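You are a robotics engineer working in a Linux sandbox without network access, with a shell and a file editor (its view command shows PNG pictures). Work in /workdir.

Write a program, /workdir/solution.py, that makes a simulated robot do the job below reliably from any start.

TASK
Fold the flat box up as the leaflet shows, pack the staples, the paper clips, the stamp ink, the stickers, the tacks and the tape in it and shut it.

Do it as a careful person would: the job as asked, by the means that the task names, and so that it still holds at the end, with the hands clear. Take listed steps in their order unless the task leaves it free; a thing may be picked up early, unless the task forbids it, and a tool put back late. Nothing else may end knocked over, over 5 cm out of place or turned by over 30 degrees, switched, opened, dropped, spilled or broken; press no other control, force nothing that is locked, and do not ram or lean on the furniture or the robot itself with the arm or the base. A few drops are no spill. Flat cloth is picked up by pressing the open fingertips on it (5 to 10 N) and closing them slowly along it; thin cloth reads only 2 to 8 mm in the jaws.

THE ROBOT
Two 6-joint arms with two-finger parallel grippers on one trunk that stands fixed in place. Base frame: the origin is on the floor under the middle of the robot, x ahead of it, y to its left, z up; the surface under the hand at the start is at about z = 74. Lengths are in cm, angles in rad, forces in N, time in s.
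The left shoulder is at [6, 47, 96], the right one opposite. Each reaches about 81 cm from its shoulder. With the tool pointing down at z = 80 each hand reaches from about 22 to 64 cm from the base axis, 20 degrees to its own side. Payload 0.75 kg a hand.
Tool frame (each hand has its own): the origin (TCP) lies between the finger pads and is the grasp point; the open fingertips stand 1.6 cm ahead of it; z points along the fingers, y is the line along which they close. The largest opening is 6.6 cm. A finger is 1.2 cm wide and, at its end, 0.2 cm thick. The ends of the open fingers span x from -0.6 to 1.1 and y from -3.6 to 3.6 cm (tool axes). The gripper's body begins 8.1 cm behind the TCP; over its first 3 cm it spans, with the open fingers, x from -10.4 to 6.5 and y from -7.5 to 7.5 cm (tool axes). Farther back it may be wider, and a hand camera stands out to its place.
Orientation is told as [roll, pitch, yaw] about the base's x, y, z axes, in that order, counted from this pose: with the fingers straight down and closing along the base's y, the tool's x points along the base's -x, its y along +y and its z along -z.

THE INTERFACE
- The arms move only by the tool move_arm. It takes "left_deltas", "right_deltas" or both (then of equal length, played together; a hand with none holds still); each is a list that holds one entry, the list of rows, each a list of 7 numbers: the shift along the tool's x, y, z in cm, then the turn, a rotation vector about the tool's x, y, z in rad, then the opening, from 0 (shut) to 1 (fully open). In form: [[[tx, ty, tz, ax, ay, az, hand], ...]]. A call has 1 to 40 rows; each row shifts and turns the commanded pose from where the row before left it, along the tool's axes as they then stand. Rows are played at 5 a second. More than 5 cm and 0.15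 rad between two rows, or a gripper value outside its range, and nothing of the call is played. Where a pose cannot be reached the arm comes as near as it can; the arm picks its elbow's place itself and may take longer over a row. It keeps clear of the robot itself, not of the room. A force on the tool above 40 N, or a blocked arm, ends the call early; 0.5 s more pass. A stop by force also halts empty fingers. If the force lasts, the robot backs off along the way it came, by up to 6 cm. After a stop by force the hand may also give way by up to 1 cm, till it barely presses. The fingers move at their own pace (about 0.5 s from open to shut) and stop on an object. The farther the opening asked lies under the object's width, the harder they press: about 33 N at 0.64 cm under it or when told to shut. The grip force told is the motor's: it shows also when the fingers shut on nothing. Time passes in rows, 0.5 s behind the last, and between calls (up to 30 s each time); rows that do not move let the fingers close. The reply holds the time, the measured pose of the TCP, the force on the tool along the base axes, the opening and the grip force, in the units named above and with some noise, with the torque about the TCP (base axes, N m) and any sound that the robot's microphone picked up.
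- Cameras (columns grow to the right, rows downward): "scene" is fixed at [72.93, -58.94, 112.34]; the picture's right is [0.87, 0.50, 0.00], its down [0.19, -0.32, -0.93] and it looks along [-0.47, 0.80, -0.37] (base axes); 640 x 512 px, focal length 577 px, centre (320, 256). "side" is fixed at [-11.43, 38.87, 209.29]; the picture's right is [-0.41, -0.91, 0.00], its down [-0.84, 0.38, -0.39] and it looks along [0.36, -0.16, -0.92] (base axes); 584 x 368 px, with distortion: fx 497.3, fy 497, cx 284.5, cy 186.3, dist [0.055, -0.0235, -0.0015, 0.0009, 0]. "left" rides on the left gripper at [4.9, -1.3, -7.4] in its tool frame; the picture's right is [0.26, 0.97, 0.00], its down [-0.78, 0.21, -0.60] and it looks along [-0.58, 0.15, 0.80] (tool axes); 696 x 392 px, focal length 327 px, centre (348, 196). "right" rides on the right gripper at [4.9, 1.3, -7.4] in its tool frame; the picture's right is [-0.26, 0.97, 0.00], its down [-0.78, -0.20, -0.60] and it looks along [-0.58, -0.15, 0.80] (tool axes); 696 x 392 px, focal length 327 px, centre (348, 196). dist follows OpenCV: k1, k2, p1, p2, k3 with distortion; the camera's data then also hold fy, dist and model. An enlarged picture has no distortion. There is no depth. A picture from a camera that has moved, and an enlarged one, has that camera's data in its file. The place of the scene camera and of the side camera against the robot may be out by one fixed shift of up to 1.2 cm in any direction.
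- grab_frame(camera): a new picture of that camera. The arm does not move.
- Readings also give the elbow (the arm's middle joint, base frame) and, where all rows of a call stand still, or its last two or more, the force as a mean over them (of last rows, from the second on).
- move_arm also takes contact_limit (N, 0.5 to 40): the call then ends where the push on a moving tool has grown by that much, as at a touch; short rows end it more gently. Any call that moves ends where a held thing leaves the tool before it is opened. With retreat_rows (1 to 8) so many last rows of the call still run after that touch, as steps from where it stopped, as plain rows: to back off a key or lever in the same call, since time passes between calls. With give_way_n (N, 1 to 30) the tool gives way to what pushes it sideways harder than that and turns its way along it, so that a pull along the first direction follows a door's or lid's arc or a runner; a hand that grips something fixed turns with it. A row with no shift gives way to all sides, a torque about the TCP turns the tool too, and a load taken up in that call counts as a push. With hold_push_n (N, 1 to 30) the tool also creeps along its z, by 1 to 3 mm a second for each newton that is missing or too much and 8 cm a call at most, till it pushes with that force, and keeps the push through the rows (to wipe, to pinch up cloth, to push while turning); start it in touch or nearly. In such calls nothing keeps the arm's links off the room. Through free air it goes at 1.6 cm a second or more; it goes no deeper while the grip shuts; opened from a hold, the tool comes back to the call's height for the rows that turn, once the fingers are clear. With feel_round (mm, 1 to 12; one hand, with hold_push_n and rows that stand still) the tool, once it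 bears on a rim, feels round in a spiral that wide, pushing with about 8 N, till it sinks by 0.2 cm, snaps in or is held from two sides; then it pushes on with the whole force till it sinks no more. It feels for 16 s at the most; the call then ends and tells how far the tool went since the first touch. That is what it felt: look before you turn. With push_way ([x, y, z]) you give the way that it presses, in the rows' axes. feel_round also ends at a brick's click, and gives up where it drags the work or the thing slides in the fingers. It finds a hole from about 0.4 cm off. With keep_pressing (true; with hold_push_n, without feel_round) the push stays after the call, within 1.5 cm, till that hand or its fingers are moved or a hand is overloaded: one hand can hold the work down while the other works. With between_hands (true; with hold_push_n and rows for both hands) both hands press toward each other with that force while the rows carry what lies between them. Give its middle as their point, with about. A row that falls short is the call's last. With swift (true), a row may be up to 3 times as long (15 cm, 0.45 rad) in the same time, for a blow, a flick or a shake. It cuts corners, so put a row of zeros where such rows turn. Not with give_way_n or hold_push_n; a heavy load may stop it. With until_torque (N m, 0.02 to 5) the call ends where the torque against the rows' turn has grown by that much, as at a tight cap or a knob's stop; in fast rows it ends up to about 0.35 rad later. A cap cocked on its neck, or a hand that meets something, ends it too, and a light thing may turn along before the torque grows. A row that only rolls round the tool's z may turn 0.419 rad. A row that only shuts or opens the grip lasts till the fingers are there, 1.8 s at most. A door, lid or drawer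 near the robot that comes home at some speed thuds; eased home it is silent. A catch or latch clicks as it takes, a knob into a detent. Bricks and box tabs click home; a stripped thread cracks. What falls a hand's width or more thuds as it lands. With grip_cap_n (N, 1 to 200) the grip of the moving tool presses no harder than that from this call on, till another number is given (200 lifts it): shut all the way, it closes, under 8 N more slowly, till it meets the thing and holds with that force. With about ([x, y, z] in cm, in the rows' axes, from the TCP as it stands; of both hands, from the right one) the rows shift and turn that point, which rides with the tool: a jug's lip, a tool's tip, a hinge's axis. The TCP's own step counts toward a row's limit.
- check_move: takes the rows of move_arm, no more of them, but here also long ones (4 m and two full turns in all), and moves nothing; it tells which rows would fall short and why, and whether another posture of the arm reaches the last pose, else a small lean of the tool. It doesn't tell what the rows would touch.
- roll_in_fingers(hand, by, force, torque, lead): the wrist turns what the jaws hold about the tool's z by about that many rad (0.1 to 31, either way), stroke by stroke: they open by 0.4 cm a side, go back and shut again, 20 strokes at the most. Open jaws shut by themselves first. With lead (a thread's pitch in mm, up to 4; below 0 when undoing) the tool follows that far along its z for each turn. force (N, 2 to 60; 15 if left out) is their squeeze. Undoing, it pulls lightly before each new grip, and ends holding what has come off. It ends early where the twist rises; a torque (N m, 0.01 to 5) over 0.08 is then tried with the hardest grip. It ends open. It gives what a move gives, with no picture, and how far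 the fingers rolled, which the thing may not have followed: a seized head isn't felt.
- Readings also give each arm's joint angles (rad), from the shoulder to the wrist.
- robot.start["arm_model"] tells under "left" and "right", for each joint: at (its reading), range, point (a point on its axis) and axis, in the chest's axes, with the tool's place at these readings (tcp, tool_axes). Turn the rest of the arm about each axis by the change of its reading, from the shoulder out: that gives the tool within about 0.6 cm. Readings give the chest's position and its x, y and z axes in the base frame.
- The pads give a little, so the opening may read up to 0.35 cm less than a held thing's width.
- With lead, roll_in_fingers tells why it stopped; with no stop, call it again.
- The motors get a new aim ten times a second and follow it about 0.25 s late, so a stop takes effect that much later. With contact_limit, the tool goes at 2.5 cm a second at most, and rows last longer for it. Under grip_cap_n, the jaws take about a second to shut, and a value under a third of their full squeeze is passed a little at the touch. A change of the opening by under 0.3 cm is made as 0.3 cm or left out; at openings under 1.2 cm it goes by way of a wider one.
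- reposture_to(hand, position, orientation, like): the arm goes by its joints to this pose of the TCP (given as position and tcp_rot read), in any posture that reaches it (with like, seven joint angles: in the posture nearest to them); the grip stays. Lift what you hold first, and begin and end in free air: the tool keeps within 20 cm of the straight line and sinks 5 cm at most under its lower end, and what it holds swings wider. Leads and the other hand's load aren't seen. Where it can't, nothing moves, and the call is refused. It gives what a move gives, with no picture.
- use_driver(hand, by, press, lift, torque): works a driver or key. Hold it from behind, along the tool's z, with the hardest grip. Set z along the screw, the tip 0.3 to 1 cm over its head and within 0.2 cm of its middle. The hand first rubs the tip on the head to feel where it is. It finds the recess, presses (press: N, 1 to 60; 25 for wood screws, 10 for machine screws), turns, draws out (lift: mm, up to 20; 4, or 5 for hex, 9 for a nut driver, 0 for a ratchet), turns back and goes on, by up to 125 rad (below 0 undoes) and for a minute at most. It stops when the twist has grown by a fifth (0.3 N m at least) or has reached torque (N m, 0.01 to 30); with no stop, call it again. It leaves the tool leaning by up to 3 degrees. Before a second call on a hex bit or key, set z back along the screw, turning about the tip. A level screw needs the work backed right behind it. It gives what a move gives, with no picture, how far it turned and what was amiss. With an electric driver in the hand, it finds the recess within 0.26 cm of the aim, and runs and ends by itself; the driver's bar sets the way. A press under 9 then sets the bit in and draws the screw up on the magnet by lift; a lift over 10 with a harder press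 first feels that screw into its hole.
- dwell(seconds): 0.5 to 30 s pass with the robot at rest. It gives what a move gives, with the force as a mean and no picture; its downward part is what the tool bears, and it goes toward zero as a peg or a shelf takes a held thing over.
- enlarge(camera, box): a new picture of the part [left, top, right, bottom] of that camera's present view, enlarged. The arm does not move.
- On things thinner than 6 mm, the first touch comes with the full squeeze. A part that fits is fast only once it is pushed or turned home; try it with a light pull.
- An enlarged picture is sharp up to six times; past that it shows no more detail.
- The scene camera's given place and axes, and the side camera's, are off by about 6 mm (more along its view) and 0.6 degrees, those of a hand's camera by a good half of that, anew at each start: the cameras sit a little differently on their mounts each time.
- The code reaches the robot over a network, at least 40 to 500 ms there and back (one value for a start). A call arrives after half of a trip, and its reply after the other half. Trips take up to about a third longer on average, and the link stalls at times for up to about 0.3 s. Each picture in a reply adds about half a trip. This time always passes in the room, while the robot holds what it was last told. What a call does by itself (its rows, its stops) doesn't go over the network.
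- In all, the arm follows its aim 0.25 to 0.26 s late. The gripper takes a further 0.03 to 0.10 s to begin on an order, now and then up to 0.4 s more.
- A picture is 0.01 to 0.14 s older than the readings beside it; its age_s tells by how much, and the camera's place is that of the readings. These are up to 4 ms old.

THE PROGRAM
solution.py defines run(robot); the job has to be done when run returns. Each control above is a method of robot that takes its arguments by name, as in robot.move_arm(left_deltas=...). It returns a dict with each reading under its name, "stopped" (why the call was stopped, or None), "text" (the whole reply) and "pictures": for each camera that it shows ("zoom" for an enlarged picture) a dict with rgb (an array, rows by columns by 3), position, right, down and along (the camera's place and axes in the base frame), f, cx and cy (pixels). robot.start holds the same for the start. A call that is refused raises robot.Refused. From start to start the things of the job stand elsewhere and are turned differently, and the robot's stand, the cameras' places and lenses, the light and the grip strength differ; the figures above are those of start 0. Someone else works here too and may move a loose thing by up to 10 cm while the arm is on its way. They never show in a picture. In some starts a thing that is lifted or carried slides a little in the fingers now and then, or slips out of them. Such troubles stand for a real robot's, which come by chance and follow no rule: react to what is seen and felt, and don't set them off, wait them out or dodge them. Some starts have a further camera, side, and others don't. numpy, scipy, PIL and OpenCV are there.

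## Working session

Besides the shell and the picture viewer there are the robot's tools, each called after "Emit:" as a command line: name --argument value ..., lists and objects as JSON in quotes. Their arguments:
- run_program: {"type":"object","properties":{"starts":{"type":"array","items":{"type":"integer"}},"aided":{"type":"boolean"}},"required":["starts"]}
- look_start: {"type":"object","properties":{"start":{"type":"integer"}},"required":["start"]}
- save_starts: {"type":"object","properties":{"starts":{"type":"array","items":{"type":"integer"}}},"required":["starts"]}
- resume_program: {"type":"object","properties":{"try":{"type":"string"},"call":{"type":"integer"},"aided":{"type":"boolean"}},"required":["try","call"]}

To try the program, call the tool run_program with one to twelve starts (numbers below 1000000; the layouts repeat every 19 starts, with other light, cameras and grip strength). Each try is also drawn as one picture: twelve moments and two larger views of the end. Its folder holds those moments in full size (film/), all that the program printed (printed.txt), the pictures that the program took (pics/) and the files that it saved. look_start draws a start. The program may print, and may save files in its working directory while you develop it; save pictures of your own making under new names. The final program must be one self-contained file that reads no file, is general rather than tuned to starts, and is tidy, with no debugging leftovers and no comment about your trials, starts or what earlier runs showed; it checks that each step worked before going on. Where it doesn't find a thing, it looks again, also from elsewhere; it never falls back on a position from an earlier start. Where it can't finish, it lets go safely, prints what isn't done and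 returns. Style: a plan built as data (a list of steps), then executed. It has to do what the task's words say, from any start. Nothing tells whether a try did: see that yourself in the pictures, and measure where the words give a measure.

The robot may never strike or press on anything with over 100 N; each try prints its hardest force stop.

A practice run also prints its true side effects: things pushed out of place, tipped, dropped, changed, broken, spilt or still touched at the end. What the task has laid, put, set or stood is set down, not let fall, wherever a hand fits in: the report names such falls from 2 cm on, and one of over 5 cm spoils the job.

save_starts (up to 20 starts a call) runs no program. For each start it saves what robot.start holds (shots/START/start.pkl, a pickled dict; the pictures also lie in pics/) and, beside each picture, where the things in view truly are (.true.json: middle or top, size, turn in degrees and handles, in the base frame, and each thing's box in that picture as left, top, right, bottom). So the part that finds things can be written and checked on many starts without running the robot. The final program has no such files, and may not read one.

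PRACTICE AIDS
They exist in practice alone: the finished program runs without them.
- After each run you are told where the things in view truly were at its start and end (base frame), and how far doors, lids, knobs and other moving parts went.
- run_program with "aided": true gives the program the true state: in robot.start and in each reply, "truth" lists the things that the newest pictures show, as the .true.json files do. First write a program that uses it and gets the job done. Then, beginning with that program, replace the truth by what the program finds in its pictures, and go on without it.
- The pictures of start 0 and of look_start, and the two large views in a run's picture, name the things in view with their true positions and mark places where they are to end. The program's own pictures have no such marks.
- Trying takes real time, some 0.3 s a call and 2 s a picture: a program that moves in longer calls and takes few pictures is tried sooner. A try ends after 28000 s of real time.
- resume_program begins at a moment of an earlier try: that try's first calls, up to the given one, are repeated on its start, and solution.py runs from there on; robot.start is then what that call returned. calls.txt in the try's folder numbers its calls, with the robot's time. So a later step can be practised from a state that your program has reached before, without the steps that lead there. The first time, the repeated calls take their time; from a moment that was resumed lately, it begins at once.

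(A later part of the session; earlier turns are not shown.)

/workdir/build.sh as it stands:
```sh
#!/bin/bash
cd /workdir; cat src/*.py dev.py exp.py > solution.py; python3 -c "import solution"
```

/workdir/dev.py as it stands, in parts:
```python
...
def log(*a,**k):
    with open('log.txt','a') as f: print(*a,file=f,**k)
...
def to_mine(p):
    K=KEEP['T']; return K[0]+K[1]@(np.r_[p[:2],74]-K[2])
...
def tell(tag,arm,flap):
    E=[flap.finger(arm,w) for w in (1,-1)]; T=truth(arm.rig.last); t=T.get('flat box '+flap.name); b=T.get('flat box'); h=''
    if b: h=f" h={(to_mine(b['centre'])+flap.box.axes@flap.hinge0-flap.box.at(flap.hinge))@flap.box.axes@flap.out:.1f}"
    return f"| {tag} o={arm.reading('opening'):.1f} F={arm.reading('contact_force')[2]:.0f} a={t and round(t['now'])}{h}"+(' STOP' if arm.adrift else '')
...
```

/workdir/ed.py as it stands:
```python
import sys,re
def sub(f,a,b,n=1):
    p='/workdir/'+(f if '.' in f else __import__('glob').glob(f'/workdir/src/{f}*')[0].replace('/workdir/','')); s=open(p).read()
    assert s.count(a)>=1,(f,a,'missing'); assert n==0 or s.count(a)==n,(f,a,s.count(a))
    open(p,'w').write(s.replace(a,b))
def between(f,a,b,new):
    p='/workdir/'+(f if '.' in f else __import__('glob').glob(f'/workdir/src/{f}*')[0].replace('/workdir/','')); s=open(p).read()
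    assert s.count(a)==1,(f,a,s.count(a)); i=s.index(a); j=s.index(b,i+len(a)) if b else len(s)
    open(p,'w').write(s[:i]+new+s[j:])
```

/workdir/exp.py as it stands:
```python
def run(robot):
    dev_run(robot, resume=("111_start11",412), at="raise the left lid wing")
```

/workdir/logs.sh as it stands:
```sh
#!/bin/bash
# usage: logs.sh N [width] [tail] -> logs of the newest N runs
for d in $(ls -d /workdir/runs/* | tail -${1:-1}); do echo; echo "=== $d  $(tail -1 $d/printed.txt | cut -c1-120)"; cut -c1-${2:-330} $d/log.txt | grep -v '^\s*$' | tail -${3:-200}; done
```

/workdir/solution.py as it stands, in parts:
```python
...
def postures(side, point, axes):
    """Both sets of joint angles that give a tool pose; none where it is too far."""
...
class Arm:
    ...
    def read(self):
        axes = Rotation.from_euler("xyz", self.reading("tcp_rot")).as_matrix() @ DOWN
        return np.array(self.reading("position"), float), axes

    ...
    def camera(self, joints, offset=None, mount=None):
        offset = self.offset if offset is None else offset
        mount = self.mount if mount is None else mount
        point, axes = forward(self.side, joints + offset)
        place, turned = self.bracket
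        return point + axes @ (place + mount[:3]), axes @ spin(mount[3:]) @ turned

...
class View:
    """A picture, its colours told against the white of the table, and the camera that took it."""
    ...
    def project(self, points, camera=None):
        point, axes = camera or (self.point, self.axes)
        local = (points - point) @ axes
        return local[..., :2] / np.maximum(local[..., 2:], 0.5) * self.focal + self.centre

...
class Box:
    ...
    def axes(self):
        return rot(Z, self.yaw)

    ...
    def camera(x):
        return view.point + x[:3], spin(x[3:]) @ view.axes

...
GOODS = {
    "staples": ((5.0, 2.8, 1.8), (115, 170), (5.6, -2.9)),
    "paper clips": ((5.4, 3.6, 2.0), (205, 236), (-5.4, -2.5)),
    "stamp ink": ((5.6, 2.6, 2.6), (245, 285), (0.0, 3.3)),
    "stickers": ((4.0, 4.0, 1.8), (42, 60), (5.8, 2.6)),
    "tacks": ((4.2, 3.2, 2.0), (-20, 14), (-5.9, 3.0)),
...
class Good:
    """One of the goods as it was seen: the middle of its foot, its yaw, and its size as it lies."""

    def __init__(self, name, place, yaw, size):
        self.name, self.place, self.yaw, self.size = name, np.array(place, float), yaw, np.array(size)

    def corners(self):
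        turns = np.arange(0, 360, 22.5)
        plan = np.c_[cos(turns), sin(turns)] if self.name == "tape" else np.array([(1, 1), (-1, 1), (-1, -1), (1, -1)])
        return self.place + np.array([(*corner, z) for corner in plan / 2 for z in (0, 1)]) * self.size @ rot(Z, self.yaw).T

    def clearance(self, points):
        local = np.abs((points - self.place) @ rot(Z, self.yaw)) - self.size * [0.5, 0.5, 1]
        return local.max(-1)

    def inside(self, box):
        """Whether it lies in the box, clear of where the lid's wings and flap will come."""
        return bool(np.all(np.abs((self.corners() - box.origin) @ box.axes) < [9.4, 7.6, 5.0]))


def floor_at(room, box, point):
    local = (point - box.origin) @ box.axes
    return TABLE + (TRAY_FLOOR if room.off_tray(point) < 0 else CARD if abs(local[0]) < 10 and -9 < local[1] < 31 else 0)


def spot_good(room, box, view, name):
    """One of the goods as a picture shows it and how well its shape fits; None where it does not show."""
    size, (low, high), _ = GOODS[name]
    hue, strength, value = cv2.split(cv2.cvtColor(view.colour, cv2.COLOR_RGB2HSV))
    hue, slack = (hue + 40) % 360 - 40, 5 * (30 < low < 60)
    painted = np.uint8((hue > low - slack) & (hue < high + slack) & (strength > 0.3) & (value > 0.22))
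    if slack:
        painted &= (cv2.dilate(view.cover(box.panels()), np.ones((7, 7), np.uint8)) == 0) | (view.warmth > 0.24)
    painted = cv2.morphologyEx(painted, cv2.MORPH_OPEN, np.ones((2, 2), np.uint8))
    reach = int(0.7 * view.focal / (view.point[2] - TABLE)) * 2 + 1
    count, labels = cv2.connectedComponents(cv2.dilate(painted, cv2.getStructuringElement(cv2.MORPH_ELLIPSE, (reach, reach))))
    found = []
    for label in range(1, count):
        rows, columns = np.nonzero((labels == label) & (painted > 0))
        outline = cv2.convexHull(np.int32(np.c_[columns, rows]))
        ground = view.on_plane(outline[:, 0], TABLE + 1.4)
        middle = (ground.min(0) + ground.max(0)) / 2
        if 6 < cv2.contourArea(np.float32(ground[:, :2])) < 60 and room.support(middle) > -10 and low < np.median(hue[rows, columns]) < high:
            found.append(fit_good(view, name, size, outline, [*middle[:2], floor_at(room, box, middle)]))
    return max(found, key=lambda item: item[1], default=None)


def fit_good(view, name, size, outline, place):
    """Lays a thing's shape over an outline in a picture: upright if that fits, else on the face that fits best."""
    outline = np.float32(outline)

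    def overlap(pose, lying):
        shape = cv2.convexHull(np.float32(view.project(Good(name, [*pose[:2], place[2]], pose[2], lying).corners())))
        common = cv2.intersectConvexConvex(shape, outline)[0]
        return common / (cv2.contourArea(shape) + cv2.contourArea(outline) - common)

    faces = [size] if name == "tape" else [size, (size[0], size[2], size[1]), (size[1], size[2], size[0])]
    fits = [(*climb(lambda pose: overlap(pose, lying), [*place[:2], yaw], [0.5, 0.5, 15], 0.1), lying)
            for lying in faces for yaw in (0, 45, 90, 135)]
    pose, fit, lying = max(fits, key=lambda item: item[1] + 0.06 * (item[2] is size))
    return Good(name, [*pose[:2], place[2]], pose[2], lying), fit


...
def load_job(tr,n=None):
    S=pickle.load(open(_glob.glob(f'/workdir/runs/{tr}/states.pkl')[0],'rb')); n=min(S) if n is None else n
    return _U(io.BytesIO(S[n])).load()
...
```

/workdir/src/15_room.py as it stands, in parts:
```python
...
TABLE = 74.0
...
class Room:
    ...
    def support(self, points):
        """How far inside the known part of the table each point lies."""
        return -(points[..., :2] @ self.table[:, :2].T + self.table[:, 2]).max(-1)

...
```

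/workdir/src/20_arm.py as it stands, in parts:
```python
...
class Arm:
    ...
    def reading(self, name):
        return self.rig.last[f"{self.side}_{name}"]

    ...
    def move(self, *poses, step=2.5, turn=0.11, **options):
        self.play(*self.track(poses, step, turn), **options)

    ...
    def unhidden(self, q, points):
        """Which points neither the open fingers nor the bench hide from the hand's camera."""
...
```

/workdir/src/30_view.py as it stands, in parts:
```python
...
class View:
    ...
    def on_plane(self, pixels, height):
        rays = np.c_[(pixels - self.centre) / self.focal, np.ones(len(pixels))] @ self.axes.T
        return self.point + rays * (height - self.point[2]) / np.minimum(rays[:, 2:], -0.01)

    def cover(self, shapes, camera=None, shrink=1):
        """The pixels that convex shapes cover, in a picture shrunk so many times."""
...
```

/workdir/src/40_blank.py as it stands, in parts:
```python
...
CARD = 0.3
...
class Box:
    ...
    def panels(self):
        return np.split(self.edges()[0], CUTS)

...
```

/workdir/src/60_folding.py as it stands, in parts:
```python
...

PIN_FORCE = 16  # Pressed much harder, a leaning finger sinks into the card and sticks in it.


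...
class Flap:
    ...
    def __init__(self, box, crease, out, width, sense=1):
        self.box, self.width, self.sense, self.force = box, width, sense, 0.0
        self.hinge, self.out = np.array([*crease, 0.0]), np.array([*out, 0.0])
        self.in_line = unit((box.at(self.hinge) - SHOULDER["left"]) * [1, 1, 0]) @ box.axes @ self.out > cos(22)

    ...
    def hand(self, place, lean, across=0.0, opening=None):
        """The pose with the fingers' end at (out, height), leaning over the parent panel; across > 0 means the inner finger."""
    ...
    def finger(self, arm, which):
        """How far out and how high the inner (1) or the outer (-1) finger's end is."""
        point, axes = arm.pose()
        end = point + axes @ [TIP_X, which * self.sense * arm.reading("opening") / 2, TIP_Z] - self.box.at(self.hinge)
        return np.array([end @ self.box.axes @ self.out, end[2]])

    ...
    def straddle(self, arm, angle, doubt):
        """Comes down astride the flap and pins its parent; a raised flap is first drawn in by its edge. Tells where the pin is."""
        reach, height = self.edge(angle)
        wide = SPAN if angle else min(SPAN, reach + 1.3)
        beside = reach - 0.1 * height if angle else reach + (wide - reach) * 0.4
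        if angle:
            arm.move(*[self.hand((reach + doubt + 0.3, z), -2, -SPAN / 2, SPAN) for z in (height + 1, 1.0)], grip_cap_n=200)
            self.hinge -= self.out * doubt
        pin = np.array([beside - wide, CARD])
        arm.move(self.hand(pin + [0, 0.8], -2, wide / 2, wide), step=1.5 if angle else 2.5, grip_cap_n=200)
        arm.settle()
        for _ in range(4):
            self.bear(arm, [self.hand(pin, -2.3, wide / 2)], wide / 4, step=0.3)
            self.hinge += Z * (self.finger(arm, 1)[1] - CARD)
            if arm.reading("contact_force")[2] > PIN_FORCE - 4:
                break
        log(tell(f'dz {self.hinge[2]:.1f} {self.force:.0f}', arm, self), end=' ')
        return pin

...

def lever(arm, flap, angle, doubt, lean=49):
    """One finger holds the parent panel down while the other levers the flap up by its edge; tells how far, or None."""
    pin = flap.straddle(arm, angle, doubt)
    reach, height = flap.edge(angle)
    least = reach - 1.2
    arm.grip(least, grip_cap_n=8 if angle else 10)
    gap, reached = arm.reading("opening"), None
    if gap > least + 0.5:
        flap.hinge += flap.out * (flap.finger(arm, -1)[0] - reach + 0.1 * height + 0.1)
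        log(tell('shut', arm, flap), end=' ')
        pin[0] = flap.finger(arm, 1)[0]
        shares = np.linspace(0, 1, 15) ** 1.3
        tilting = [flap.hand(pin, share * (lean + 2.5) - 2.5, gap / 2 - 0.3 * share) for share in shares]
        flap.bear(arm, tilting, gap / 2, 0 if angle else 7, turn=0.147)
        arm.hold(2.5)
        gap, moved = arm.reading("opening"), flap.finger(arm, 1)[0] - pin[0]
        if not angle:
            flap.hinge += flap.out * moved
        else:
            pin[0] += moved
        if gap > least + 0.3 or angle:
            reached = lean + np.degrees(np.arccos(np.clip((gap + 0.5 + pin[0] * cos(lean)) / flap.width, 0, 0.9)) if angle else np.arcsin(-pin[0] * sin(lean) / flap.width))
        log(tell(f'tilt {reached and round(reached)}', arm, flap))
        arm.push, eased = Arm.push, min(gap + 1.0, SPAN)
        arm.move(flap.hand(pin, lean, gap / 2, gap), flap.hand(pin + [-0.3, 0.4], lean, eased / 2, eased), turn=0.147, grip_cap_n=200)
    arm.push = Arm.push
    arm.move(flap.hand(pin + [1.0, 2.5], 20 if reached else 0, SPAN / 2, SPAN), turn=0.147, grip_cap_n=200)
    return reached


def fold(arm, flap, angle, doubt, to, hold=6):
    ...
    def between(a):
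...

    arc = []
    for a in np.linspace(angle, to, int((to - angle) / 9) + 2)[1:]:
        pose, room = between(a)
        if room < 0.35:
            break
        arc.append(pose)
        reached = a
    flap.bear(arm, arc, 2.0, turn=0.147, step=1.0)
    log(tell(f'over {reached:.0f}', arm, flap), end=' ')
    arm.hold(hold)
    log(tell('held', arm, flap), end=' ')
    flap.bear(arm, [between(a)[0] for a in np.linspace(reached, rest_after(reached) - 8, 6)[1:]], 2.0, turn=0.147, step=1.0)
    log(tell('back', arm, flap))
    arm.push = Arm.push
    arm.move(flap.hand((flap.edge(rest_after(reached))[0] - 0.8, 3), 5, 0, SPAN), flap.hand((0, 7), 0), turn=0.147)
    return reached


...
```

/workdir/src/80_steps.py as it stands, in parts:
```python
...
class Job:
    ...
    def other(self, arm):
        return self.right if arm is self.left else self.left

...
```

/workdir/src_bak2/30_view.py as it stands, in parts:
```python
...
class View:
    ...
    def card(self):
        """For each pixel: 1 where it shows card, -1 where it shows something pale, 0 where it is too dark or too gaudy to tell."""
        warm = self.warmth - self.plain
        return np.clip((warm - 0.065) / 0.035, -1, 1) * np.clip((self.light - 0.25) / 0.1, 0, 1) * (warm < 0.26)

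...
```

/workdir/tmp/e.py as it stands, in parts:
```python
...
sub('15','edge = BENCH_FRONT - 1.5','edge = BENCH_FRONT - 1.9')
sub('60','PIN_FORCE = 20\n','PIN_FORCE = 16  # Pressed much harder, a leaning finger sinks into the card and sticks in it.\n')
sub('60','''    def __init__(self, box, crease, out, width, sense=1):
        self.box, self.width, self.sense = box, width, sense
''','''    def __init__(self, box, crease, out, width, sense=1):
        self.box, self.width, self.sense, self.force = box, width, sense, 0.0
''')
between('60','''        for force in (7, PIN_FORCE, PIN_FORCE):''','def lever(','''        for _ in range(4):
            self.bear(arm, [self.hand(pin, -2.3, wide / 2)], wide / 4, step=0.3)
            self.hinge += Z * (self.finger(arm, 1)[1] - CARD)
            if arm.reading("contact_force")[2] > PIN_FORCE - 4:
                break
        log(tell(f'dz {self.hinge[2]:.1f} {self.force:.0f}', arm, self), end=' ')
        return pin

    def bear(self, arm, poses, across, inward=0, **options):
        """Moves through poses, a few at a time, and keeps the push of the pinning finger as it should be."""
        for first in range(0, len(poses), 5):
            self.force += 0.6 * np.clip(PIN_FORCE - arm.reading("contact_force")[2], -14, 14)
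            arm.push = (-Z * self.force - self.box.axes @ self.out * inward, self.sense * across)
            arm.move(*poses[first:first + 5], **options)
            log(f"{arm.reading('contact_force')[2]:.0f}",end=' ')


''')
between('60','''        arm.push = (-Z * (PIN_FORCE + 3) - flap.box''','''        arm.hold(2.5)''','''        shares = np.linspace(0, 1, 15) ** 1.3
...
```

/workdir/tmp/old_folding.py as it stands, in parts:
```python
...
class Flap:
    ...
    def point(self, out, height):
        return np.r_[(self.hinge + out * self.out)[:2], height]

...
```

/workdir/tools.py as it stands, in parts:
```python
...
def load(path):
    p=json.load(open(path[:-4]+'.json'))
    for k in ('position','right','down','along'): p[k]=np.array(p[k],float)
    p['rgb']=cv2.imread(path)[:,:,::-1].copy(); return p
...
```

```bash
cd /workdir && cat > e_.py <<'EOF'
from ed import *
sub('60','''PIN_FORCE = 16  # Pressed much harder, a leaning finger sinks into the card and sticks in it.
''','''PIN_FORCE = 20
''')
sub('60','''        self.box, self.width, self.sense, self.force = box, width, sense, 0.0
''','''        self.box, self.width, self.sense = box, width, sense
''')
between('60','        for _ in range(4):\n            self.bear','\n\ndef lever','''        for force in (7, PIN_FORCE, PIN_FORCE):
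            arm.push = (-Z * force, self.sense * wide / 4)
            arm.move(self.hand(pin, -2.3, wide / 2), step=0.3)
            self.hinge += Z * (self.finger(arm, 1)[1] - CARD)
            if force == PIN_FORCE < arm.reading("contact_force")[2] + 5:
                break
        log(tell(f'dz {self.hinge[2]:.1f}', arm, self), end=' ')
        return pin

    def bear(self, arm, poses, across, force=PIN_FORCE + 3, slant=0.0, most=24, **options):
        """Moves through poses on the pinning finger, and eases its push as it leans: pressed hard, it would stick in the card."""
        for first in range(0, len(poses), 5):
            arm.push = (-force * (Z + slant * self.box.axes @ self.out), self.sense * across)
            arm.move(*poses[first:first + 5], turn=0.147, **options)
            felt = arm.reading("contact_force")[2]
            force = max(force + 0.7 * (np.clip(felt, 8, most) - felt), 12)
            log(f"{felt:.0f}",end=' ')
''')
sub('60','''        flap.bear(arm, tilting, gap / 2, 0 if angle else 7, turn=0.147)
''','''        flap.bear(arm, tilting, gap / 2, slant=0 if angle else 0.3, most=24 if angle else 17)
''')
sub('60','flap.bear(arm, arc, 2.0, turn=0.147, step=1.0)','flap.bear(arm, arc, 2.0, step=1.0)')
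sub('60','6)[1:]], 2.0, turn=0.147, step=1.0)','6)[1:]], 2.0, 14, step=1.0)')
EOF
python3 e_.py && sed -n 50,75p src/60_folding.py && ./build.sh
```

```text
        beside = reach - 0.1 * height if angle else reach + (wide - reach) * 0.4
        if angle:
            arm.move(*[self.hand((reach + doubt + 0.3, z), -2, -SPAN / 2, SPAN) for z in (height + 1, 1.0)], grip_cap_n=200)
            self.hinge -= self.out * doubt
        pin = np.array([beside - wide, CARD])
        arm.move(self.hand(pin + [0, 0.8], -2, wide / 2, wide), step=1.5 if angle else 2.5, grip_cap_n=200)
        arm.settle()
        for force in (7, PIN_FORCE, PIN_FORCE):
            arm.push = (-Z * force, self.sense * wide / 4)
            arm.move(self.hand(pin, -2.3, wide / 2), step=0.3)
            self.hinge += Z * (self.finger(arm, 1)[1] - CARD)
            if force == PIN_FORCE < arm.reading("contact_force")[2] + 5:
                break
        log(tell(f'dz {self.hinge[2]:.1f}', arm, self), end=' ')
        return pin

    def bear(self, arm, poses, across, force=PIN_FORCE + 3, slant=0.0, most=24, **options):
        """Moves through poses on the pinning finger, and eases its push as it leans: pressed hard, it would stick in the card."""
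        for first in range(0, len(poses), 5):
            arm.push = (-force * (Z + slant * self.box.axes @ self.out), self.sense * across)
            arm.move(*poses[first:first + 5], turn=0.147, **options)
            felt = arm.reading("contact_force")[2]
            force = max(force + 0.7 * (np.clip(felt, 8, most) - felt), 12)
            log(f"{felt:.0f}",end=' ')
```

Emit:
resume_program --try "111_start11" --call 412 --aided true

```text
start 11: the program ran to its end; ended at 1572 s after 446 calls; force stops 0; side effects: none; picture: runs/113_start11/film.png
truly, at the start (base frame, cm): flat box middle [42.7, 23.6, 74.1], turned -3.0 degrees; staples middle [33.3, -20.1, 75.3], turned -22.0 degrees; flat box inside top [42.7, 23.8, 74.3], turned -3.0 degrees; paper clips middle [41.3, -23.9, 75.4], turned -29.0 degrees; stamp ink middle [36.6, -13.1, 75.7], turned -23.0 degrees; stickers middle [44.6, -16.8, 75.3], turned -27.0 degrees; tacks middle [39.9, -6.0, 75.4], turned -20.0 degrees; tape middle [47.9, -9.7, 75.3], turned -28.0 degrees; grey goods tray middle [40.6, -14.9, 74.6], turned -25.0 degrees; flat box left front ear middle [29.3, 13.0, 74.1], turned to -0.0 degrees (shut 90.0, open 0.0); flat box inner wall middle [41.8, 6.4, 74.1], turned to -0.0 degrees (shut 90.0, open 0.0); flat box wall top middle [41.9, 9.3, 74.1], turned to -0.0 degrees (shut 90.0, open 0.0); flat box front wall middle [42.1, 12.3, 74.1], turned to -0.0 degrees (shut 90.0, open 0.0); flat box left side middle [29.9, 24.3, 74.1], turned to 0.0 degrees (shut 90.0, open 0.0); flat box right front ear middle [54.9, 11.7, 74.1], turned to -0.0 degrees (shut 90.0, open 0.0); flat box left back ear middle [30.5, 35.5, 74.1], turned to 0.0 degrees (shut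 90.0, open 0.0)
truly, at the end (base frame, cm): flat box middle [38.3, 17.6, 74.1], turned -4.0 degrees; staples middle [33.4, -20.3, 75.3], turned -7.0 degrees; flat box inside top [38.3, 17.8, 74.3], turned -4.0 degrees; paper clips middle [41.3, -23.8, 75.4], turned -29.0 degrees; stamp ink middle [36.7, -13.0, 75.7], turned -23.0 degrees; stickers middle [44.6, -16.7, 75.3], turned -27.0 degrees; tacks middle [40.0, -6.0, 75.4], turned -20.0 degrees; tape middle [47.9, -9.7, 75.3], turned -28.0 degrees; flat box left lid wing middle [30.3, 40.6, 76.2], turned to 97.5 degrees (shut 90.0, open 0.0); flat box lid flap middle [40.3, 48.8, 76.1], turned to 61.7 degrees (shut 90.0, open 0.0); flat box left back ear middle [31.6, 26.7, 76.8], turned to 83.9 degrees (shut 90.0, open 0.0); flat box lid middle [39.7, 39.7, 74.1], turned to -0.0 degrees (shut 90.0, open 0.0); flat box right lid wing middle [49.1, 39.4, 76.2], turned to 99.4 degrees (shut 90.0, open 0.0); flat box back wall middle [39.0, 28.9, 74.1], turned to -0.0 degrees (shut 90.0, open 0.0); flat box right back ear middle [46.1, 25.7, 76.8], turned to 84.3 degrees (shut 90.0, open 0.0); grey goods tray middle [40.6, -14.9, 74.6], turned -25.0 degrees
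truly, parts that move: flat box left front ear turns from 90 (shut) to 0 (open) degrees: -0 at the start, -0 to 89.6 on the way, 89.6 at the end; flat box inner wall turns from 90 (shut) to 0 (open) degrees: -0 at the start, -0 to 99.1 on the way, 99 at the end; flat box wall top turns from 90 (shut) to 0 (open) degrees: -0 at the start, -0 to 80.2 on the way, 80.2 at the end; flat box front wall turns from 90 (shut) to 0 (open) degrees: -0 at the start, -0 to 89.6 on the way, 89.5 at the end; flat box left side turns from 90 (shut) to 0 (open) degrees: 0 at the start, 0 to 89.5 on the way, 89.3 at the end; flat box right front ear turns from 90 (shut) to 0 (open) degrees: -0 at the start, -0 to 89.6 on the way, 89.6 at the end; flat box left back ear turns from 90 (shut) to 0 (open) degrees: 0 at the start, 0 to 84 on the way, 83.9 at the end; flat box right side turns from 90 (shut) to 0 (open) degrees: 89.5 at the start, 89.4 to 89.5 on the way, 89.4 at the end
```

```bash
cd /workdir && ./logs.sh 1 300 90
```

```text
=== /workdir/runs/113_start11  
 @412 ..
#416 left lid wing/0 39.3,21.0,-1 err=0.4,0.1,0.0 LW=0(0) | dz -0.0 o=5.8 F=25 a=0 h=0.3 | shut o=4.9 F=22 a=0 h=0.2 17 4 11 | tilt None o=3.1 F=12 a=9 h=0.5
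..
#435 left lid wing/1 39.5,20.8,-2 err=0.3,0.2,0.2 LW=5(9) | dz -0.1 o=5.8 F=24 a=9 h=0.3 | shut o=4.8 F=17 a=10 h=0.3 24 26 18 | tilt 52 o=4.1 F=18 a=62 h=0.0
..
#454 left lid wing/2 40.1,21.0,-1 err=0.3,0.2,-0.0 LW=30(33) | dz -0.1 o=6.5 F=25 a=33 h=0.5 | shut o=5.8 F=18 a=35 h=1.1 16 15 8 | tilt 106 o=2.7 F=8 a=98 h=0.4
..
#474 left lid wing/3 40.9,20.7,-5 LW=52(54) | dz 0.0 o=6.6 F=16 a=54 h=0.4 22 21 13 | over 164 o=1.2 F=13 a=165 h=0.5 | held o=1.3 F=12 a=165 h=0.5 2 | back o=5.0 F=2 a=98 h=0.1
..
#494 left lid wing/4 41.6,20.6,-6 LW=94(98)  @494 
#494 right lid wing/0 41.6,20.6,-6 RW=0(0) | dz 0.2 o=5.9 F=11 a=0 h=-0.2 | shut o=5.4 F=10 a=0 h=-0.2 16 20 19 | tilt 58 o=4.1 F=21 a=51 h=-1.2
...
#516 right lid wing/1 40.7,20.5,-5 RW=21(25) | dz 0.1 o=6.6 F=12 a=25 h=0.0 | shut o=5.0 F=8 a=26 h=0.4 12 14 17 | tilt 98 o=3.1 F=17 a=91 h=-0.4
..
#537 right lid wing/2 38.8,20.4,-3 RW=44(47) | dz 0.1 o=6.5 F=16 a=47 h=0.2 13 26 16 | over 164 o=0.8 F=16 a=167 h=0.1 | held o=0.8 F=18 a=167 h=0.1 21 | back o=4.8 F=21 a=100 h=0.1
..
#556 right lid wing/3 38.4,20.3,-2 RW=96(99)  @556 
#556 lid flap/0 38.4,20.3,-2 FLAP=0 | dz 0.0 o=5.8 F=18 a=0 h=-0.1 | shut o=5.1 F=20 a=0 h=-0.1 18 31 20 | tilt 55 o=4.1 F=19 a=52 h=-0.7
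...[0.98 0.18]
#579 lid flap/1 38.3,19.5,-3 err=0.5,0.0,0.0 FLAP=26(26) | dz 0.0 o=6.6 F=20 a=25 h=-0.1 | shut o=6.1 F=18 a=26 h=0.0 14 17 9 | tilt 110 o=2.9 F=9 a=111 h=0.0
...
#599 lid flap/2 38.0,17.3,-4 FLAP=59(62)  @599 [ 0.53 ] [ 0.75 ] [ None ] [ None ] [ None ] [ 0.70 ] [ None ] [ None ] [ 0.76 ] [ None ] [ 0.94 ] [ 0.67 ] [ None ] [ None ] 
  !! TROUBLE the staples cannot be found
[ 0.48 ] [ 0.76 ] [ None ] [ None ] [ None ] [ 0.71 ] [ None ] [ None ] [ 0.71 ] [ 0.95 ] [ None ] [ 0.68 ] [ None ] 
  !! TROUBLE the staples cannot be found
[ 0.49 ] [ 0.76 ] [ None ] [ None ] [ None ] [ 0.83 ] [ 0.67 ] [ None ] [ None ] [ 0.71 ] [ 0.96 ] [ None ] [ 0.65 ] [ None ] 
  !! TROUBLE the staples cannot be found
[ 0.56 ] [ 0.74 ] [ None ] [ None ] [ None ] [ 0.77 ] [ 0.66 ] [ None ] [ None ] [ 0.73 ] [ None ] [ 0.95 ] [ 0.67 ] [ None ] [ None ] 
  !! TROUBLE the staples cannot be found
[ 0.47 ] [ 0.77 ] [ None ] [ None ] [ None ] [ 0.81 ] [ 0.70 ] [ None ] [ None ] [ 0.72 ] [ 0.96 ] [ None ] [ 0.63 ] [ None ] 
  !! TROUBLE the staples cannot be found
[ 0.48 ] [ 0.76 ] [ None ] [ None ] [ None ] [ 0.80 ] [ 0.65 ] [ None ] [ None ] [ 0.77 ] [ None ] [ 0.95 ] [ 0.73 ] 
#800 pack staples/5 38.0,17.3,-4 good=[ 33.1 -20.8  74.4] 167 [5.  1.8 2.8] e=[ 0.2 -0.3] 9 [ 0.95 ] 
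  !! TROUBLE the thing is not between the fingers as it was seen
[ 0.60 ] [ None ] [ None ] [ None ] [ 0.82 ] [ None ] [ None ] [ None ] [ 0.80 ] [ None ] [ 0.95 ] [ 0.75 ] 
#842 pack staples/6 38.0,17.3,-4 good=[ 33.1 -20.8  74.4] 172 [5.  1.8 2.8] e=[ 0.2 -0.3] 8 [ 0.94 ] 
  !! TROUBLE the thing is not between the fingers as it was seen
[ 0.74 ] 
#857 pack staples/7 38.0,17.3,-4 good=[ 33.2 -21.1  74.4] 2 [5.  1.8 2.8] e=[ 0.2 -0.5] 9 
FAILED pack the staples the thing is not between the fingers as it was seen
t 1571.5
```

```bash
cd /workdir && ls runs/113_start11/pics | wc -l; ls runs/113_start11/pics | sed -n 45,100p | tr '\n' ' '; python3 - <<'EOF'
import json,glob
for s in (0,5,11):
    f=glob.glob(f'/workdir/shots/{s}/pics/*right*.true.json')+glob.glob(f'/workdir/shots/{s}/pics/*scene*.true.json')
    seen=set()
    for g in f:
        for t in (lambda d: d if isinstance(d,list) else d.get('things',d))(json.load(open(g))):
            if 'box' not in t['name'] and t['name'] not in seen: seen.add(t['name']); print(s,t['name'],t.get('size'),t.get('centre'))
EOF
```

```text
246
658_left.json 658_left.png 660_left.json 660_left.png 662_left.json 662_left.png 666_right.json 666_right.png 668_right.json 668_right.png 670_right.json 670_right.png 673_left.json 673_left.png 675_left.json 675_left.png 678_right.json 678_right.png 681_left.json 681_left.png 683_left.json 683_left.png 686_right.json 686_right.png 688_right.json 688_right.png 690_right.json 690_right.png 692_right.json 692_right.png 694_right.json 694_right.png 697_left.json 697_left.png 701_right.json 701_right.png 703_right.json 703_right.png 705_right.json 705_right.png 708_left.json 708_left.png 710_left.json 710_left.png 713_right.json 713_right.png 716_left.json 716_left.png 718_left.json 718_left.png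 721_right.json 721_right.png 723_right.json 723_right.png 725_right.json 725_right.png 0 staples [5.0, 2.8, 1.8] [36.6, -4.2, 75.3]
0 paper clips [5.4, 3.6, 2.0] [32.8, -12.1, 75.4]
0 stamp ink [5.6, 2.6, 2.6] [43.6, -7.5, 75.7]
0 stickers [4.0, 4.0, 1.8] [39.9, -15.5, 75.3]
0 tacks [4.2, 3.2, 2.0] [50.7, -10.9, 75.4]
0 tape [4.2, 4.0, 1.8] [46.9, -18.8, 75.3]
0 grey goods tray [19.0, 25.0, 1.2] [41.7, -11.5, 74.6]
5 staples [5.0, 2.8, 1.8] [47.7, -12.1, 75.3]
5 paper clips [5.4, 3.6, 2.0] [39.0, -10.6, 75.4]
5 stamp ink [5.6, 2.6, 2.6] [46.4, -19.8, 75.7]
5 stickers [4.0, 4.0, 1.8] [37.7, -18.3, 75.3]
5 tacks [4.2, 3.2, 2.0] [45.1, -27.5, 75.4]
5 tape [4.2, 4.0, 1.8] [36.4, -26.0, 75.3]
5 grey goods tray [19.0, 25.0, 1.2] [42.0, -19.0, 74.6]
11 staples [5.0, 2.8, 1.8] [33.3, -20.1, 75.3]
11 paper clips [5.4, 3.6, 2.0] [41.3, -23.9, 75.4]
11 stamp ink [5.6, 2.6, 2.6] [36.6, -13.1, 75.7]
11 stickers [4.0, 4.0, 1.8] [44.6, -16.8, 75.3]
11 tacks [4.2, 3.2, 2.0] [39.9, -6.0, 75.4]
11 tape [4.2, 4.0, 1.8] [47.9, -9.7, 75.3]
11 grey goods tray [19.0, 25.0, 1.2] [40.6, -14.9, 74.6]
```

```bash
cd /workdir && python3 - <<'EOF'
from PIL import Image
import glob,os
fs=sorted(glob.glob('runs/113_start11/pics/*.png'),key=lambda f:int(os.path.basename(f).split('_')[0]))
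print([os.path.basename(f)[:-4] for f in fs][:40])
fs=[f for f in fs if int(os.path.basename(f).split('_')[0])>599 and 'right' in f][:4]
W=Image.new('RGB',(1392,784))
for i,f in enumerate(fs): W.paste(Image.open(f),(696*(i%2),392*(i//2))); print(f)
W.save('tmp/m.png')
EOF
```

```text
['469_left', '471_left', '473_left', '491_left', '493_left', '510_left', '512_left', '531_left', '533_left', '552_left', '554_left', '573_left', '575_left', '577_left', '596_left', '598_left', '616_left', '618_left', '636_left', '638_left', '640_left', '642_left', '658_left', '660_left', '662_left', '666_right', '668_right', '670_right', '673_left', '675_left', '678_right', '681_left', '683_left', '686_right', '688_right', '690_right', '692_right', '694_right', '697_left', '701_right']
runs/113_start11/pics/666_right.png
runs/113_start11/pics/668_right.png
runs/113_start11/pics/670_right.png
runs/113_start11/pics/678_right.png
```

View /workdir/tmp/m.png

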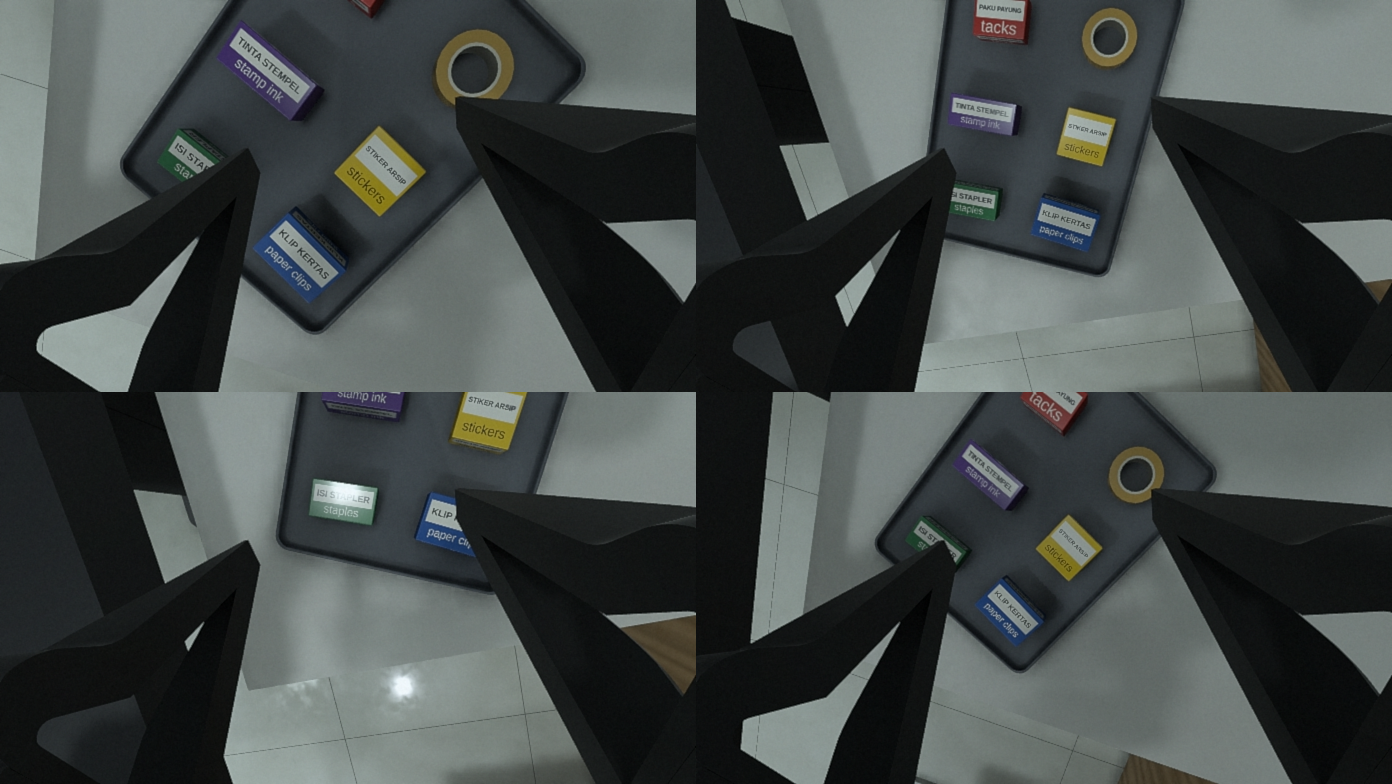

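```bash
cd /workdir && cat src/30_view.py; cat > tmp/gv.py <<'EOF'
import sys; sys.path[:0]=['/workdir']
from solution import *
import json,glob,os
from PIL import Image
def load_view(job,f):
    d=json.load(open(f[:-4]+'.json')); d['rgb']=np.array(Image.open(f).convert('RGB'))
    return d
f=sorted(glob.glob('/workdir/runs/113_start11/pics/*.json'))[-1]; print(open(f).read()[:600])
EOF
python3 tmp/gv.py; ls tmp | tr '\n' ' '; grep -n "def " tmp/lib.py 2>/dev/null | head
```

```text
# ---------------------------------------------------------------- pictures

GRID = np.dstack(np.meshgrid(np.arange(-10.0, 100.0), np.arange(-80.0, 100.0), [TABLE], indexing="ij"))


def ramp(values, low, high):
    return np.clip((values - low) / (high - low), 0, 1)


class View:
    """A picture, its colours told against the white of the table, and the camera that took it."""

    def __init__(self, picture, white=None):
        self.point = np.array(picture["position"], float)
        u, _, v = np.linalg.svd(np.column_stack([picture[k] for k in ("right", "down", "along")]))
        self.axes = u @ v
        self.focal, self.centre = picture["f"], np.array([picture["cx"], picture["cy"]], float) - 0.5
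        smooth = cv2.GaussianBlur(np.asarray(picture["rgb"], np.float32), (0, 0), 0.8)
        self.size = np.array(smooth.shape[1::-1])
        self.white = self.palest(smooth) if white is None else white
        self.colour = smooth / self.white
        self.light = self.colour.mean(2)
        self.warmth = (self.colour[..., 0] - self.colour[..., 2]) / (3 * self.light + 0.03)
        warm = ramp(self.warmth, 0.065, 0.1) * ramp(self.light, 0.25, 0.35) * (self.warmth < 0.25)
        # 1 where a pixel shows card, -1 where it shows something pale, 0 where it is too dark or too gaudy to tell.
        self.card = warm - ramp(-self.warmth, -0.065, -0.03) * ramp(self.light, 0.45, 0.55)

    @staticmethod
    def palest(image):
        pixels = image[::3, ::3].reshape(-1, 3)
        total = pixels.sum(1)
        bright = pixels[total > 0.75 * np.percentile(total, 95)]
        warmth = (bright[:, 0] - bright[:, 2]) / bright.sum(1)
        return np.median(bright[warmth < np.percentile(warmth, 30) + 0.04], 0)

    def project(self, points, camera=None):
        point, axes = camera or (self.point, self.axes)
        local = (points - point) @ axes
        return local[..., :2] / np.maximum(local[..., 2:], 0.5) * self.focal + self.centre

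    def ahead(self, points, camera=None):
        point, axes = camera or (self.point, self.axes)
        return (points - point) @ axes[:, 2] > 1.5

    def sample(self, image, pixels):
        return cv2.remap(image, np.float32(pixels), None, cv2.INTER_LINEAR)

    def read_at(self, image, points):
        """What a picture shows at a sheet of points in the room."""
        return self.sample(image, np.where(self.ahead(points)[..., None], self.project(points), -9))

    def on_plane(self, pixels, height):
        rays = np.c_[(pixels - self.centre) / self.focal, np.ones(len(pixels))] @ self.axes.T
        return self.point + rays * (height - self.point[2]) / np.minimum(rays[:, 2:], -0.01)

    def cover(self, shapes, camera=None, shrink=1):
        """The pixels that convex shapes cover, in a picture shrunk so many times."""
        mask = np.zeros(self.size[::-1] // shrink, np.uint8)
        for shape in shapes:
            shape = shape[self.ahead(shape, camera)]
            if len(shape) > 2:
                pixels = np.int32(((self.project(shape, camera) + 0.5) / shrink - 0.5) * 8)
                cv2.fillConvexPoly(mask, cv2.convexHull(pixels), 1, shift=3)
        return mask


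def best_fit(evidence, shapes, yaws, allowed=True):
    """Where on the table's grid, and how turned, flat shapes cover the most of the evidence and border on the least."""
    best = (-np.inf,)
    for yaw in yaws:
        inside = np.zeros((91, 91), np.uint8)
        for shape in shapes:
            corners = np.array(shape) @ rot(Z, yaw)[:2, :2].T + 45
            cv2.fillPoly(inside, [np.int32(corners[:, ::-1] * 16)], 1, shift=4)
        pattern = 2.0 * inside - cv2.dilate(inside, np.ones((9, 9), np.uint8))
        score = cv2.filter2D(evidence, -1, pattern / np.abs(pattern).sum(), borderType=cv2.BORDER_CONSTANT) * allowed
        cell = np.unravel_index(score.argmax(), score.shape)
        best = max(best, (score[cell], *GRID[cell][:2], yaw))
    return best


{"position": [35.96, -18.34, 100.18], "right": [0.7007, 0.7051, -0.1093], "down": [0.7058, -0.6625, 0.2508], "along": [0.1044, -0.2529, -0.9618], "f": 327.3, "cx": 348.0, "cy": 196.0, "age_s": 0.037}
a.png b.png bench.py cal11.pkl calfit.py col.py dry.py e.py e1.py edge.py fitk.py gv.py lay.py lf.py m.png old_folding.py ov.py sheet.py sheet_left.png sheet_right.png sheet_scene.png sheet_side.png sim.py sv.py t1.py t2.py t3.py t4.py t5.py 
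```

```bash
cd /workdir && cat > tmp/gv.py <<'EOF'
import sys; sys.path[:0]=['/workdir']
from solution import *
import json,glob,os
from PIL import Image
def load_view(job,f):
    d=json.load(open(f[:-4]+'.json')); d['rgb']=np.array(Image.open(f).convert('RGB'))
    arm=job.left if 'left' in os.path.basename(f) else job.right
    v=View(d,arm.white); axes=v.axes@arm.bracket[1].T; point=v.point-axes@arm.bracket[0]
    v.arm,v.joints=arm,postures(arm.side,point,axes)[0]; v.point,v.axes=arm.camera(v.joints); v.rgb=d['rgb']; v.name=os.path.basename(f)[:-4]
    return v
def pics(run,lo=0,hi=99999):
    return [f for f in sorted(glob.glob(f'/workdir/runs/{run}/pics/*.png'),key=lambda f:int(os.path.basename(f).split('_')[0])) if lo<=int(os.path.basename(f).split('_')[0])<=hi and ('left' in f[-10:] or 'right' in f[-10:])]
def draw(im,v,g,c):
    P=cv2.convexHull(np.int32(v.project(g.corners())*16)); cv2.polylines(im,[P],True,c,1,cv2.LINE_AA,4)
def sheet(ims,path='/workdir/tmp/m.png',cols=2):
    h,w=ims[0].shape[:2]; W=np.zeros((h*((len(ims)+cols-1)//cols),w*cols,3),np.uint8)
    for i,m in enumerate(ims): W[h*(i//cols):h*(i//cols+1),w*(i%cols):w*(i%cols+1)]=m
    Image.fromarray(W).save(path)
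if __name__=='__main__':
    job=load_job('113_start11',599)[0]; ims=[]
    for f in pics('113_start11',666):
        v=load_view(job,f)
        if v.point[2]<90.5 and v.arm.side=='right':
            r=spot_good(job.room,job.box,v,'staples'); im=v.rgb.copy()
            if r: draw(im,v,r[0],(255,0,0)); draw(im,v,Good('s',[33.1,-20.4,74.4],-22,(5,2.8,1.8)),(255,255,0)); print(v.name,v.point,r[0].place,r[0].yaw,r[0].size,r[1])
            ims.append(im)
    print(len(ims)); sheet(ims[:4])
EOF
python3 tmp/gv.py
```

```text
875_right [ 28.78 -18.64  89.5 ] [ 33.31 -20.3   74.4 ] -22.5 [5.  2.8 1.8] 0.9462450975162491
916_right [ 28.58 -19.    89.38] [ 33.34 -20.24  74.4 ] -16.875 [5.  2.8 1.8] 0.9412641449486334
2
```

View /workdir/tmp/m.png

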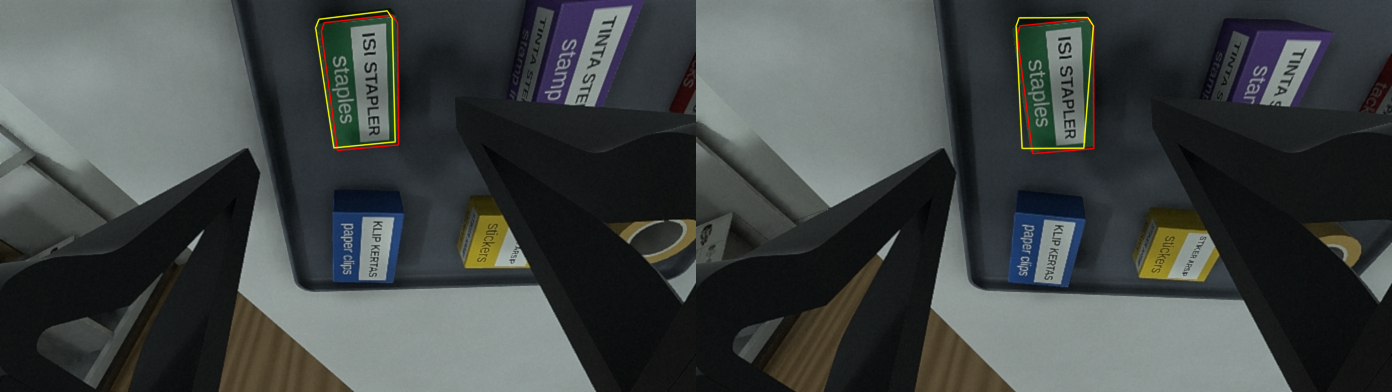

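```bash
cd /workdir && cat > e_.py <<'EOF'
from ed import *
sub('70','''    """One of the goods as it was seen: the middle of its foot, its yaw, and its size as it lies."""

''','''    """One of the goods as it was seen: the middle of its foot, its yaw, and its size as it lies."""

    sure = False  # Whether the whole of it was in sight.

''')
sub('70','''    def inside(self, box):''','''    def differs(self, other):
        turned = self.name != "tape" and abs((self.yaw - other.yaw + 45) % 90 - 45) > 12
        return turned or np.linalg.norm(self.place - other.place) > 1.0 or abs(self.size[2] - other.size[2]) > 0.1

    def inside(self, box):''')
between('70','def spot_good','def fit_good','''def spot_good(room, box, view, name):
    """One of the goods as a hand's picture shows it; None where it does not show."""
    size, (low, high), _ = GOODS[name]
    hue, strength, value = cv2.split(cv2.cvtColor(view.colour, cv2.COLOR_RGB2HSV))
    hue, slack = (hue + 40) % 360 - 40, 5 * (30 < low < 60)
    gaudy = (strength > 0.32) & (value > 0.2) | (strength * value > 0.2) & (value > 0.9) & (slack == 0)
    painted = np.uint8((hue > low - slack) & (hue < high + slack) & gaudy)
    if slack:
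        painted &= (cv2.dilate(view.cover(box.panels()), np.ones((7, 7), np.uint8)) == 0) | (view.warmth > 0.24)
    painted = cv2.morphologyEx(painted, cv2.MORPH_OPEN, np.ones((2, 2), np.uint8))
    reach = int(0.7 * view.focal / (view.point[2] - TABLE)) * 2 + 1
    count, labels = cv2.connectedComponents(cv2.dilate(painted, cv2.getStructuringElement(cv2.MORPH_ELLIPSE, (reach, reach))))
    found = []
    for label in range(1, count):
        rows, columns = np.nonzero((labels == label) & (painted > 0))
        outline = cv2.convexHull(np.int32(np.c_[columns, rows]))
        ground = view.on_plane(outline[:, 0], TABLE + 1.4)
        middle = (ground.min(0) + ground.max(0)) / 2
        if 4 < cv2.contourArea(np.float32(ground[:, :2])) < 60 and room.support(middle) > -10 and low < np.median(hue[rows, columns]) < high:
            good, fit = fit_good(view, name, size, outline, [*middle[:2], floor_at(room, box, middle)])
            around = np.r_[good.corners() + 0.1 * (good.corners() - good.place), ground]
            whole = np.all(np.abs(view.project(around) - view.centre) < view.size / 2 - 2) and view.arm.unhidden(view.joints + view.arm.offset, around).all()
            good.sure = bool(whole and fit > 0.84)
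            good.fit=fit #dev
            found.append((fit, good))
    return max(found, key=lambda item: item[0])[1] if found else None


''')
EOF
python3 e_.py && ./build.sh && cat > tmp/gt.py <<'EOF'
import sys; sys.path[:0]=['/workdir','/workdir/tmp']
from gv import *
from multiprocessing import Pool
job,_,_,K,T=load_job('113_start11',599); KEEP.update(K)
TR={'staples':(33.3,-20.1,-22),'paper clips':(41.3,-23.9,-29),'stamp ink':(36.6,-13.1,-23),'stickers':(44.6,-16.8,-27),'tacks':(39.9,-6,-20),'tape':(47.9,-9.7,-28)}
def one(f):
    v=load_view(job,f); s=v.name
    for n in GOODS:
        g=spot_good(job.room,job.box,v,n)
        if g is None: s+=f' | {n[:5]} -'; continue
        e=g.place-to_mine(TR[n]); s+=f" | {n[:5]} {'S' if g.sure else 'r'}{g.fit:.2f} {e[0]:.1f},{e[1]:.1f},{(g.yaw-TR[n][2]+45)%90-45:.0f}"+('' if tuple(g.size)==GOODS[n][0] else ' LY')
    return s
with Pool(2) as p: print('\n'.join(p.map(one,pics('113_start11',666,730))))
EOF
time python3 tmp/gt.py
```

```text
666_right | stapl r0.52 -0.2,1.0,-23 LY | paper r0.94 0.0,-0.1,-1 | stamp S0.94 -0.2,0.4,0 | stick S0.89 0.3,0.1,-3 | tacks - | tape r0.95 0.4,0.4,-43
668_right | stapl r0.73 0.3,-0.3,7 | paper S0.93 0.1,-0.2,-1 | stamp r0.55 -0.3,0.3,-5 LY | stick S0.89 0.2,0.1,1 | tacks r0.89 0.4,-0.1,5 LY | tape S0.96 0.3,0.2,20
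670_right | stapl - | paper r0.76 -1.1,0.5,38 LY | stamp r0.50 -0.2,-1.3,8 | stick r0.82 0.2,-0.1,1 | tacks - | tape -
673_left | stapl - | paper - | stamp - | stick - | tacks - | tape r0.42 18.6,33.9,45
675_left | stapl - | paper - | stamp - | stick - | tacks r0.81 0.4,0.8,3 LY | tape r0.30 0.5,1.7,-28
678_right | stapl r0.77 -0.1,0.3,7 LY | paper S0.93 0.1,-0.2,-1 | stamp r0.80 -0.1,0.1,-5 | stick S0.90 0.3,0.1,1 | tacks r0.71 0.9,-0.6,33 LY | tape r0.95 0.4,0.2,13
681_left | stapl - | paper - | stamp - | stick - | tacks - | tape r0.65 17.9,52.9,26
683_left | stapl - | paper - | stamp - | stick - | tacks r0.97 0.4,-0.1,-1 | tape r0.40 15.6,33.3,-21
686_right | stapl r0.76 -0.1,0.2,-0 | paper r0.37 -0.7,2.0,-37 LY | stamp r0.95 -0.2,0.5,0 | stick r0.93 0.1,0.3,-1 | tacks - | tape S0.96 0.2,0.5,-30
688_right | stapl - | paper r0.90 0.4,0.1,-1 | stamp r0.84 0.4,0.4,-1 | stick r0.45 -0.7,1.5,44 LY | tacks - | tape r0.89 0.6,0.4,39
690_right | stapl S0.93 0.3,-0.0,-2 | paper S0.91 0.5,-0.0,1 | stamp S0.95 0.4,0.2,0 | stick S0.92 0.6,0.1,-3 | tacks - | tape r0.63 0.7,0.0,17
692_right | stapl - | paper S0.91 0.4,0.2,3 | stamp r0.55 0.2,0.6,-3 | stick r0.78 -0.2,-0.4,-3 LY | tacks r0.92 0.5,0.6,-1 | tape -
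694_right | stapl - | paper S0.84 0.2,0.2,1 | stamp - | stick r0.95 0.3,0.6,-1 | tacks - | tape r0.96 0.4,0.7,30
697_left | stapl - | paper - | stamp - | stick - | tacks - | tape -
701_right | stapl r0.46 -1.5,0.4,-30 | paper r0.94 0.2,-0.1,-1 | stamp S0.96 0.1,0.3,0 | stick S0.89 0.4,0.1,-1 | tacks - | tape r0.95 0.4,0.4,45
703_right | stapl r0.75 0.3,-0.3,7 | paper S0.94 0.0,-0.3,-1 | stamp r0.59 -0.3,0.3,-3 LY | stick S0.90 0.2,0.0,1 | tacks r0.88 0.3,-0.1,11 LY | tape S0.96 0.3,0.2,22
705_right | stapl - | paper r0.76 -1.1,0.6,36 LY | stamp r0.46 -0.2,-1.4,8 | stick r0.80 0.3,-0.1,-1 | tacks - | tape -
708_left | stapl - | paper - | stamp - | stick - | tacks - | tape r0.46 18.0,33.9,24
710_left | stapl - | paper - | stamp - | stick - | tacks r0.81 0.4,0.9,3 LY | tape r0.29 0.5,1.8,-28
713_right | stapl r0.77 -0.1,0.2,3 LY | paper S0.93 0.2,-0.1,1 | stamp S0.95 0.1,0.2,0 | stick S0.90 0.3,0.1,1 | tacks r0.70 0.9,-0.7,35 LY | tape r0.96 0.4,0.2,-34
716_left | stapl - | paper - | stamp - | stick - | tacks - | tape r0.64 17.9,52.8,2
718_left | stapl - | paper - | stamp - | stick - | tacks r0.97 0.4,-0.1,-1 | tape r0.37 15.6,33.3,-43
721_right | stapl r0.73 0.0,0.1,1 | paper r0.40 -0.7,2.0,-35 LY | stamp r0.96 -0.1,0.4,0 | stick r0.93 0.1,0.2,-1 | tacks - | tape S0.96 0.2,0.5,43
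723_right | stapl S0.95 0.3,-0.1,-0 | paper S0.92 0.4,-0.1,3 | stamp r0.36 -0.2,-1.4,2 | stick r0.66 -0.7,-0.7,-1 LY | tacks r0.92 0.6,0.3,-1 | tape -
725_right | stapl - | paper r0.90 0.4,0.1,-1 | stamp r0.79 0.4,0.4,-1 | stick r0.54 -0.3,1.4,36 LY | tacks - | tape r0.82 0.6,0.3,22
727_right | stapl r0.68 0.6,-0.3,3 LY | paper S0.96 0.2,0.3,1 | stamp - | stick r0.73 0.5,-0.8,42 LY | tacks - | tape -
730_left | stapl - | paper - | stamp - | stick - | tacks - | tape r0.30 19.4,33.3,-28
real	0m2.314s
user	0m3.939s
sys	0m0.179s
```

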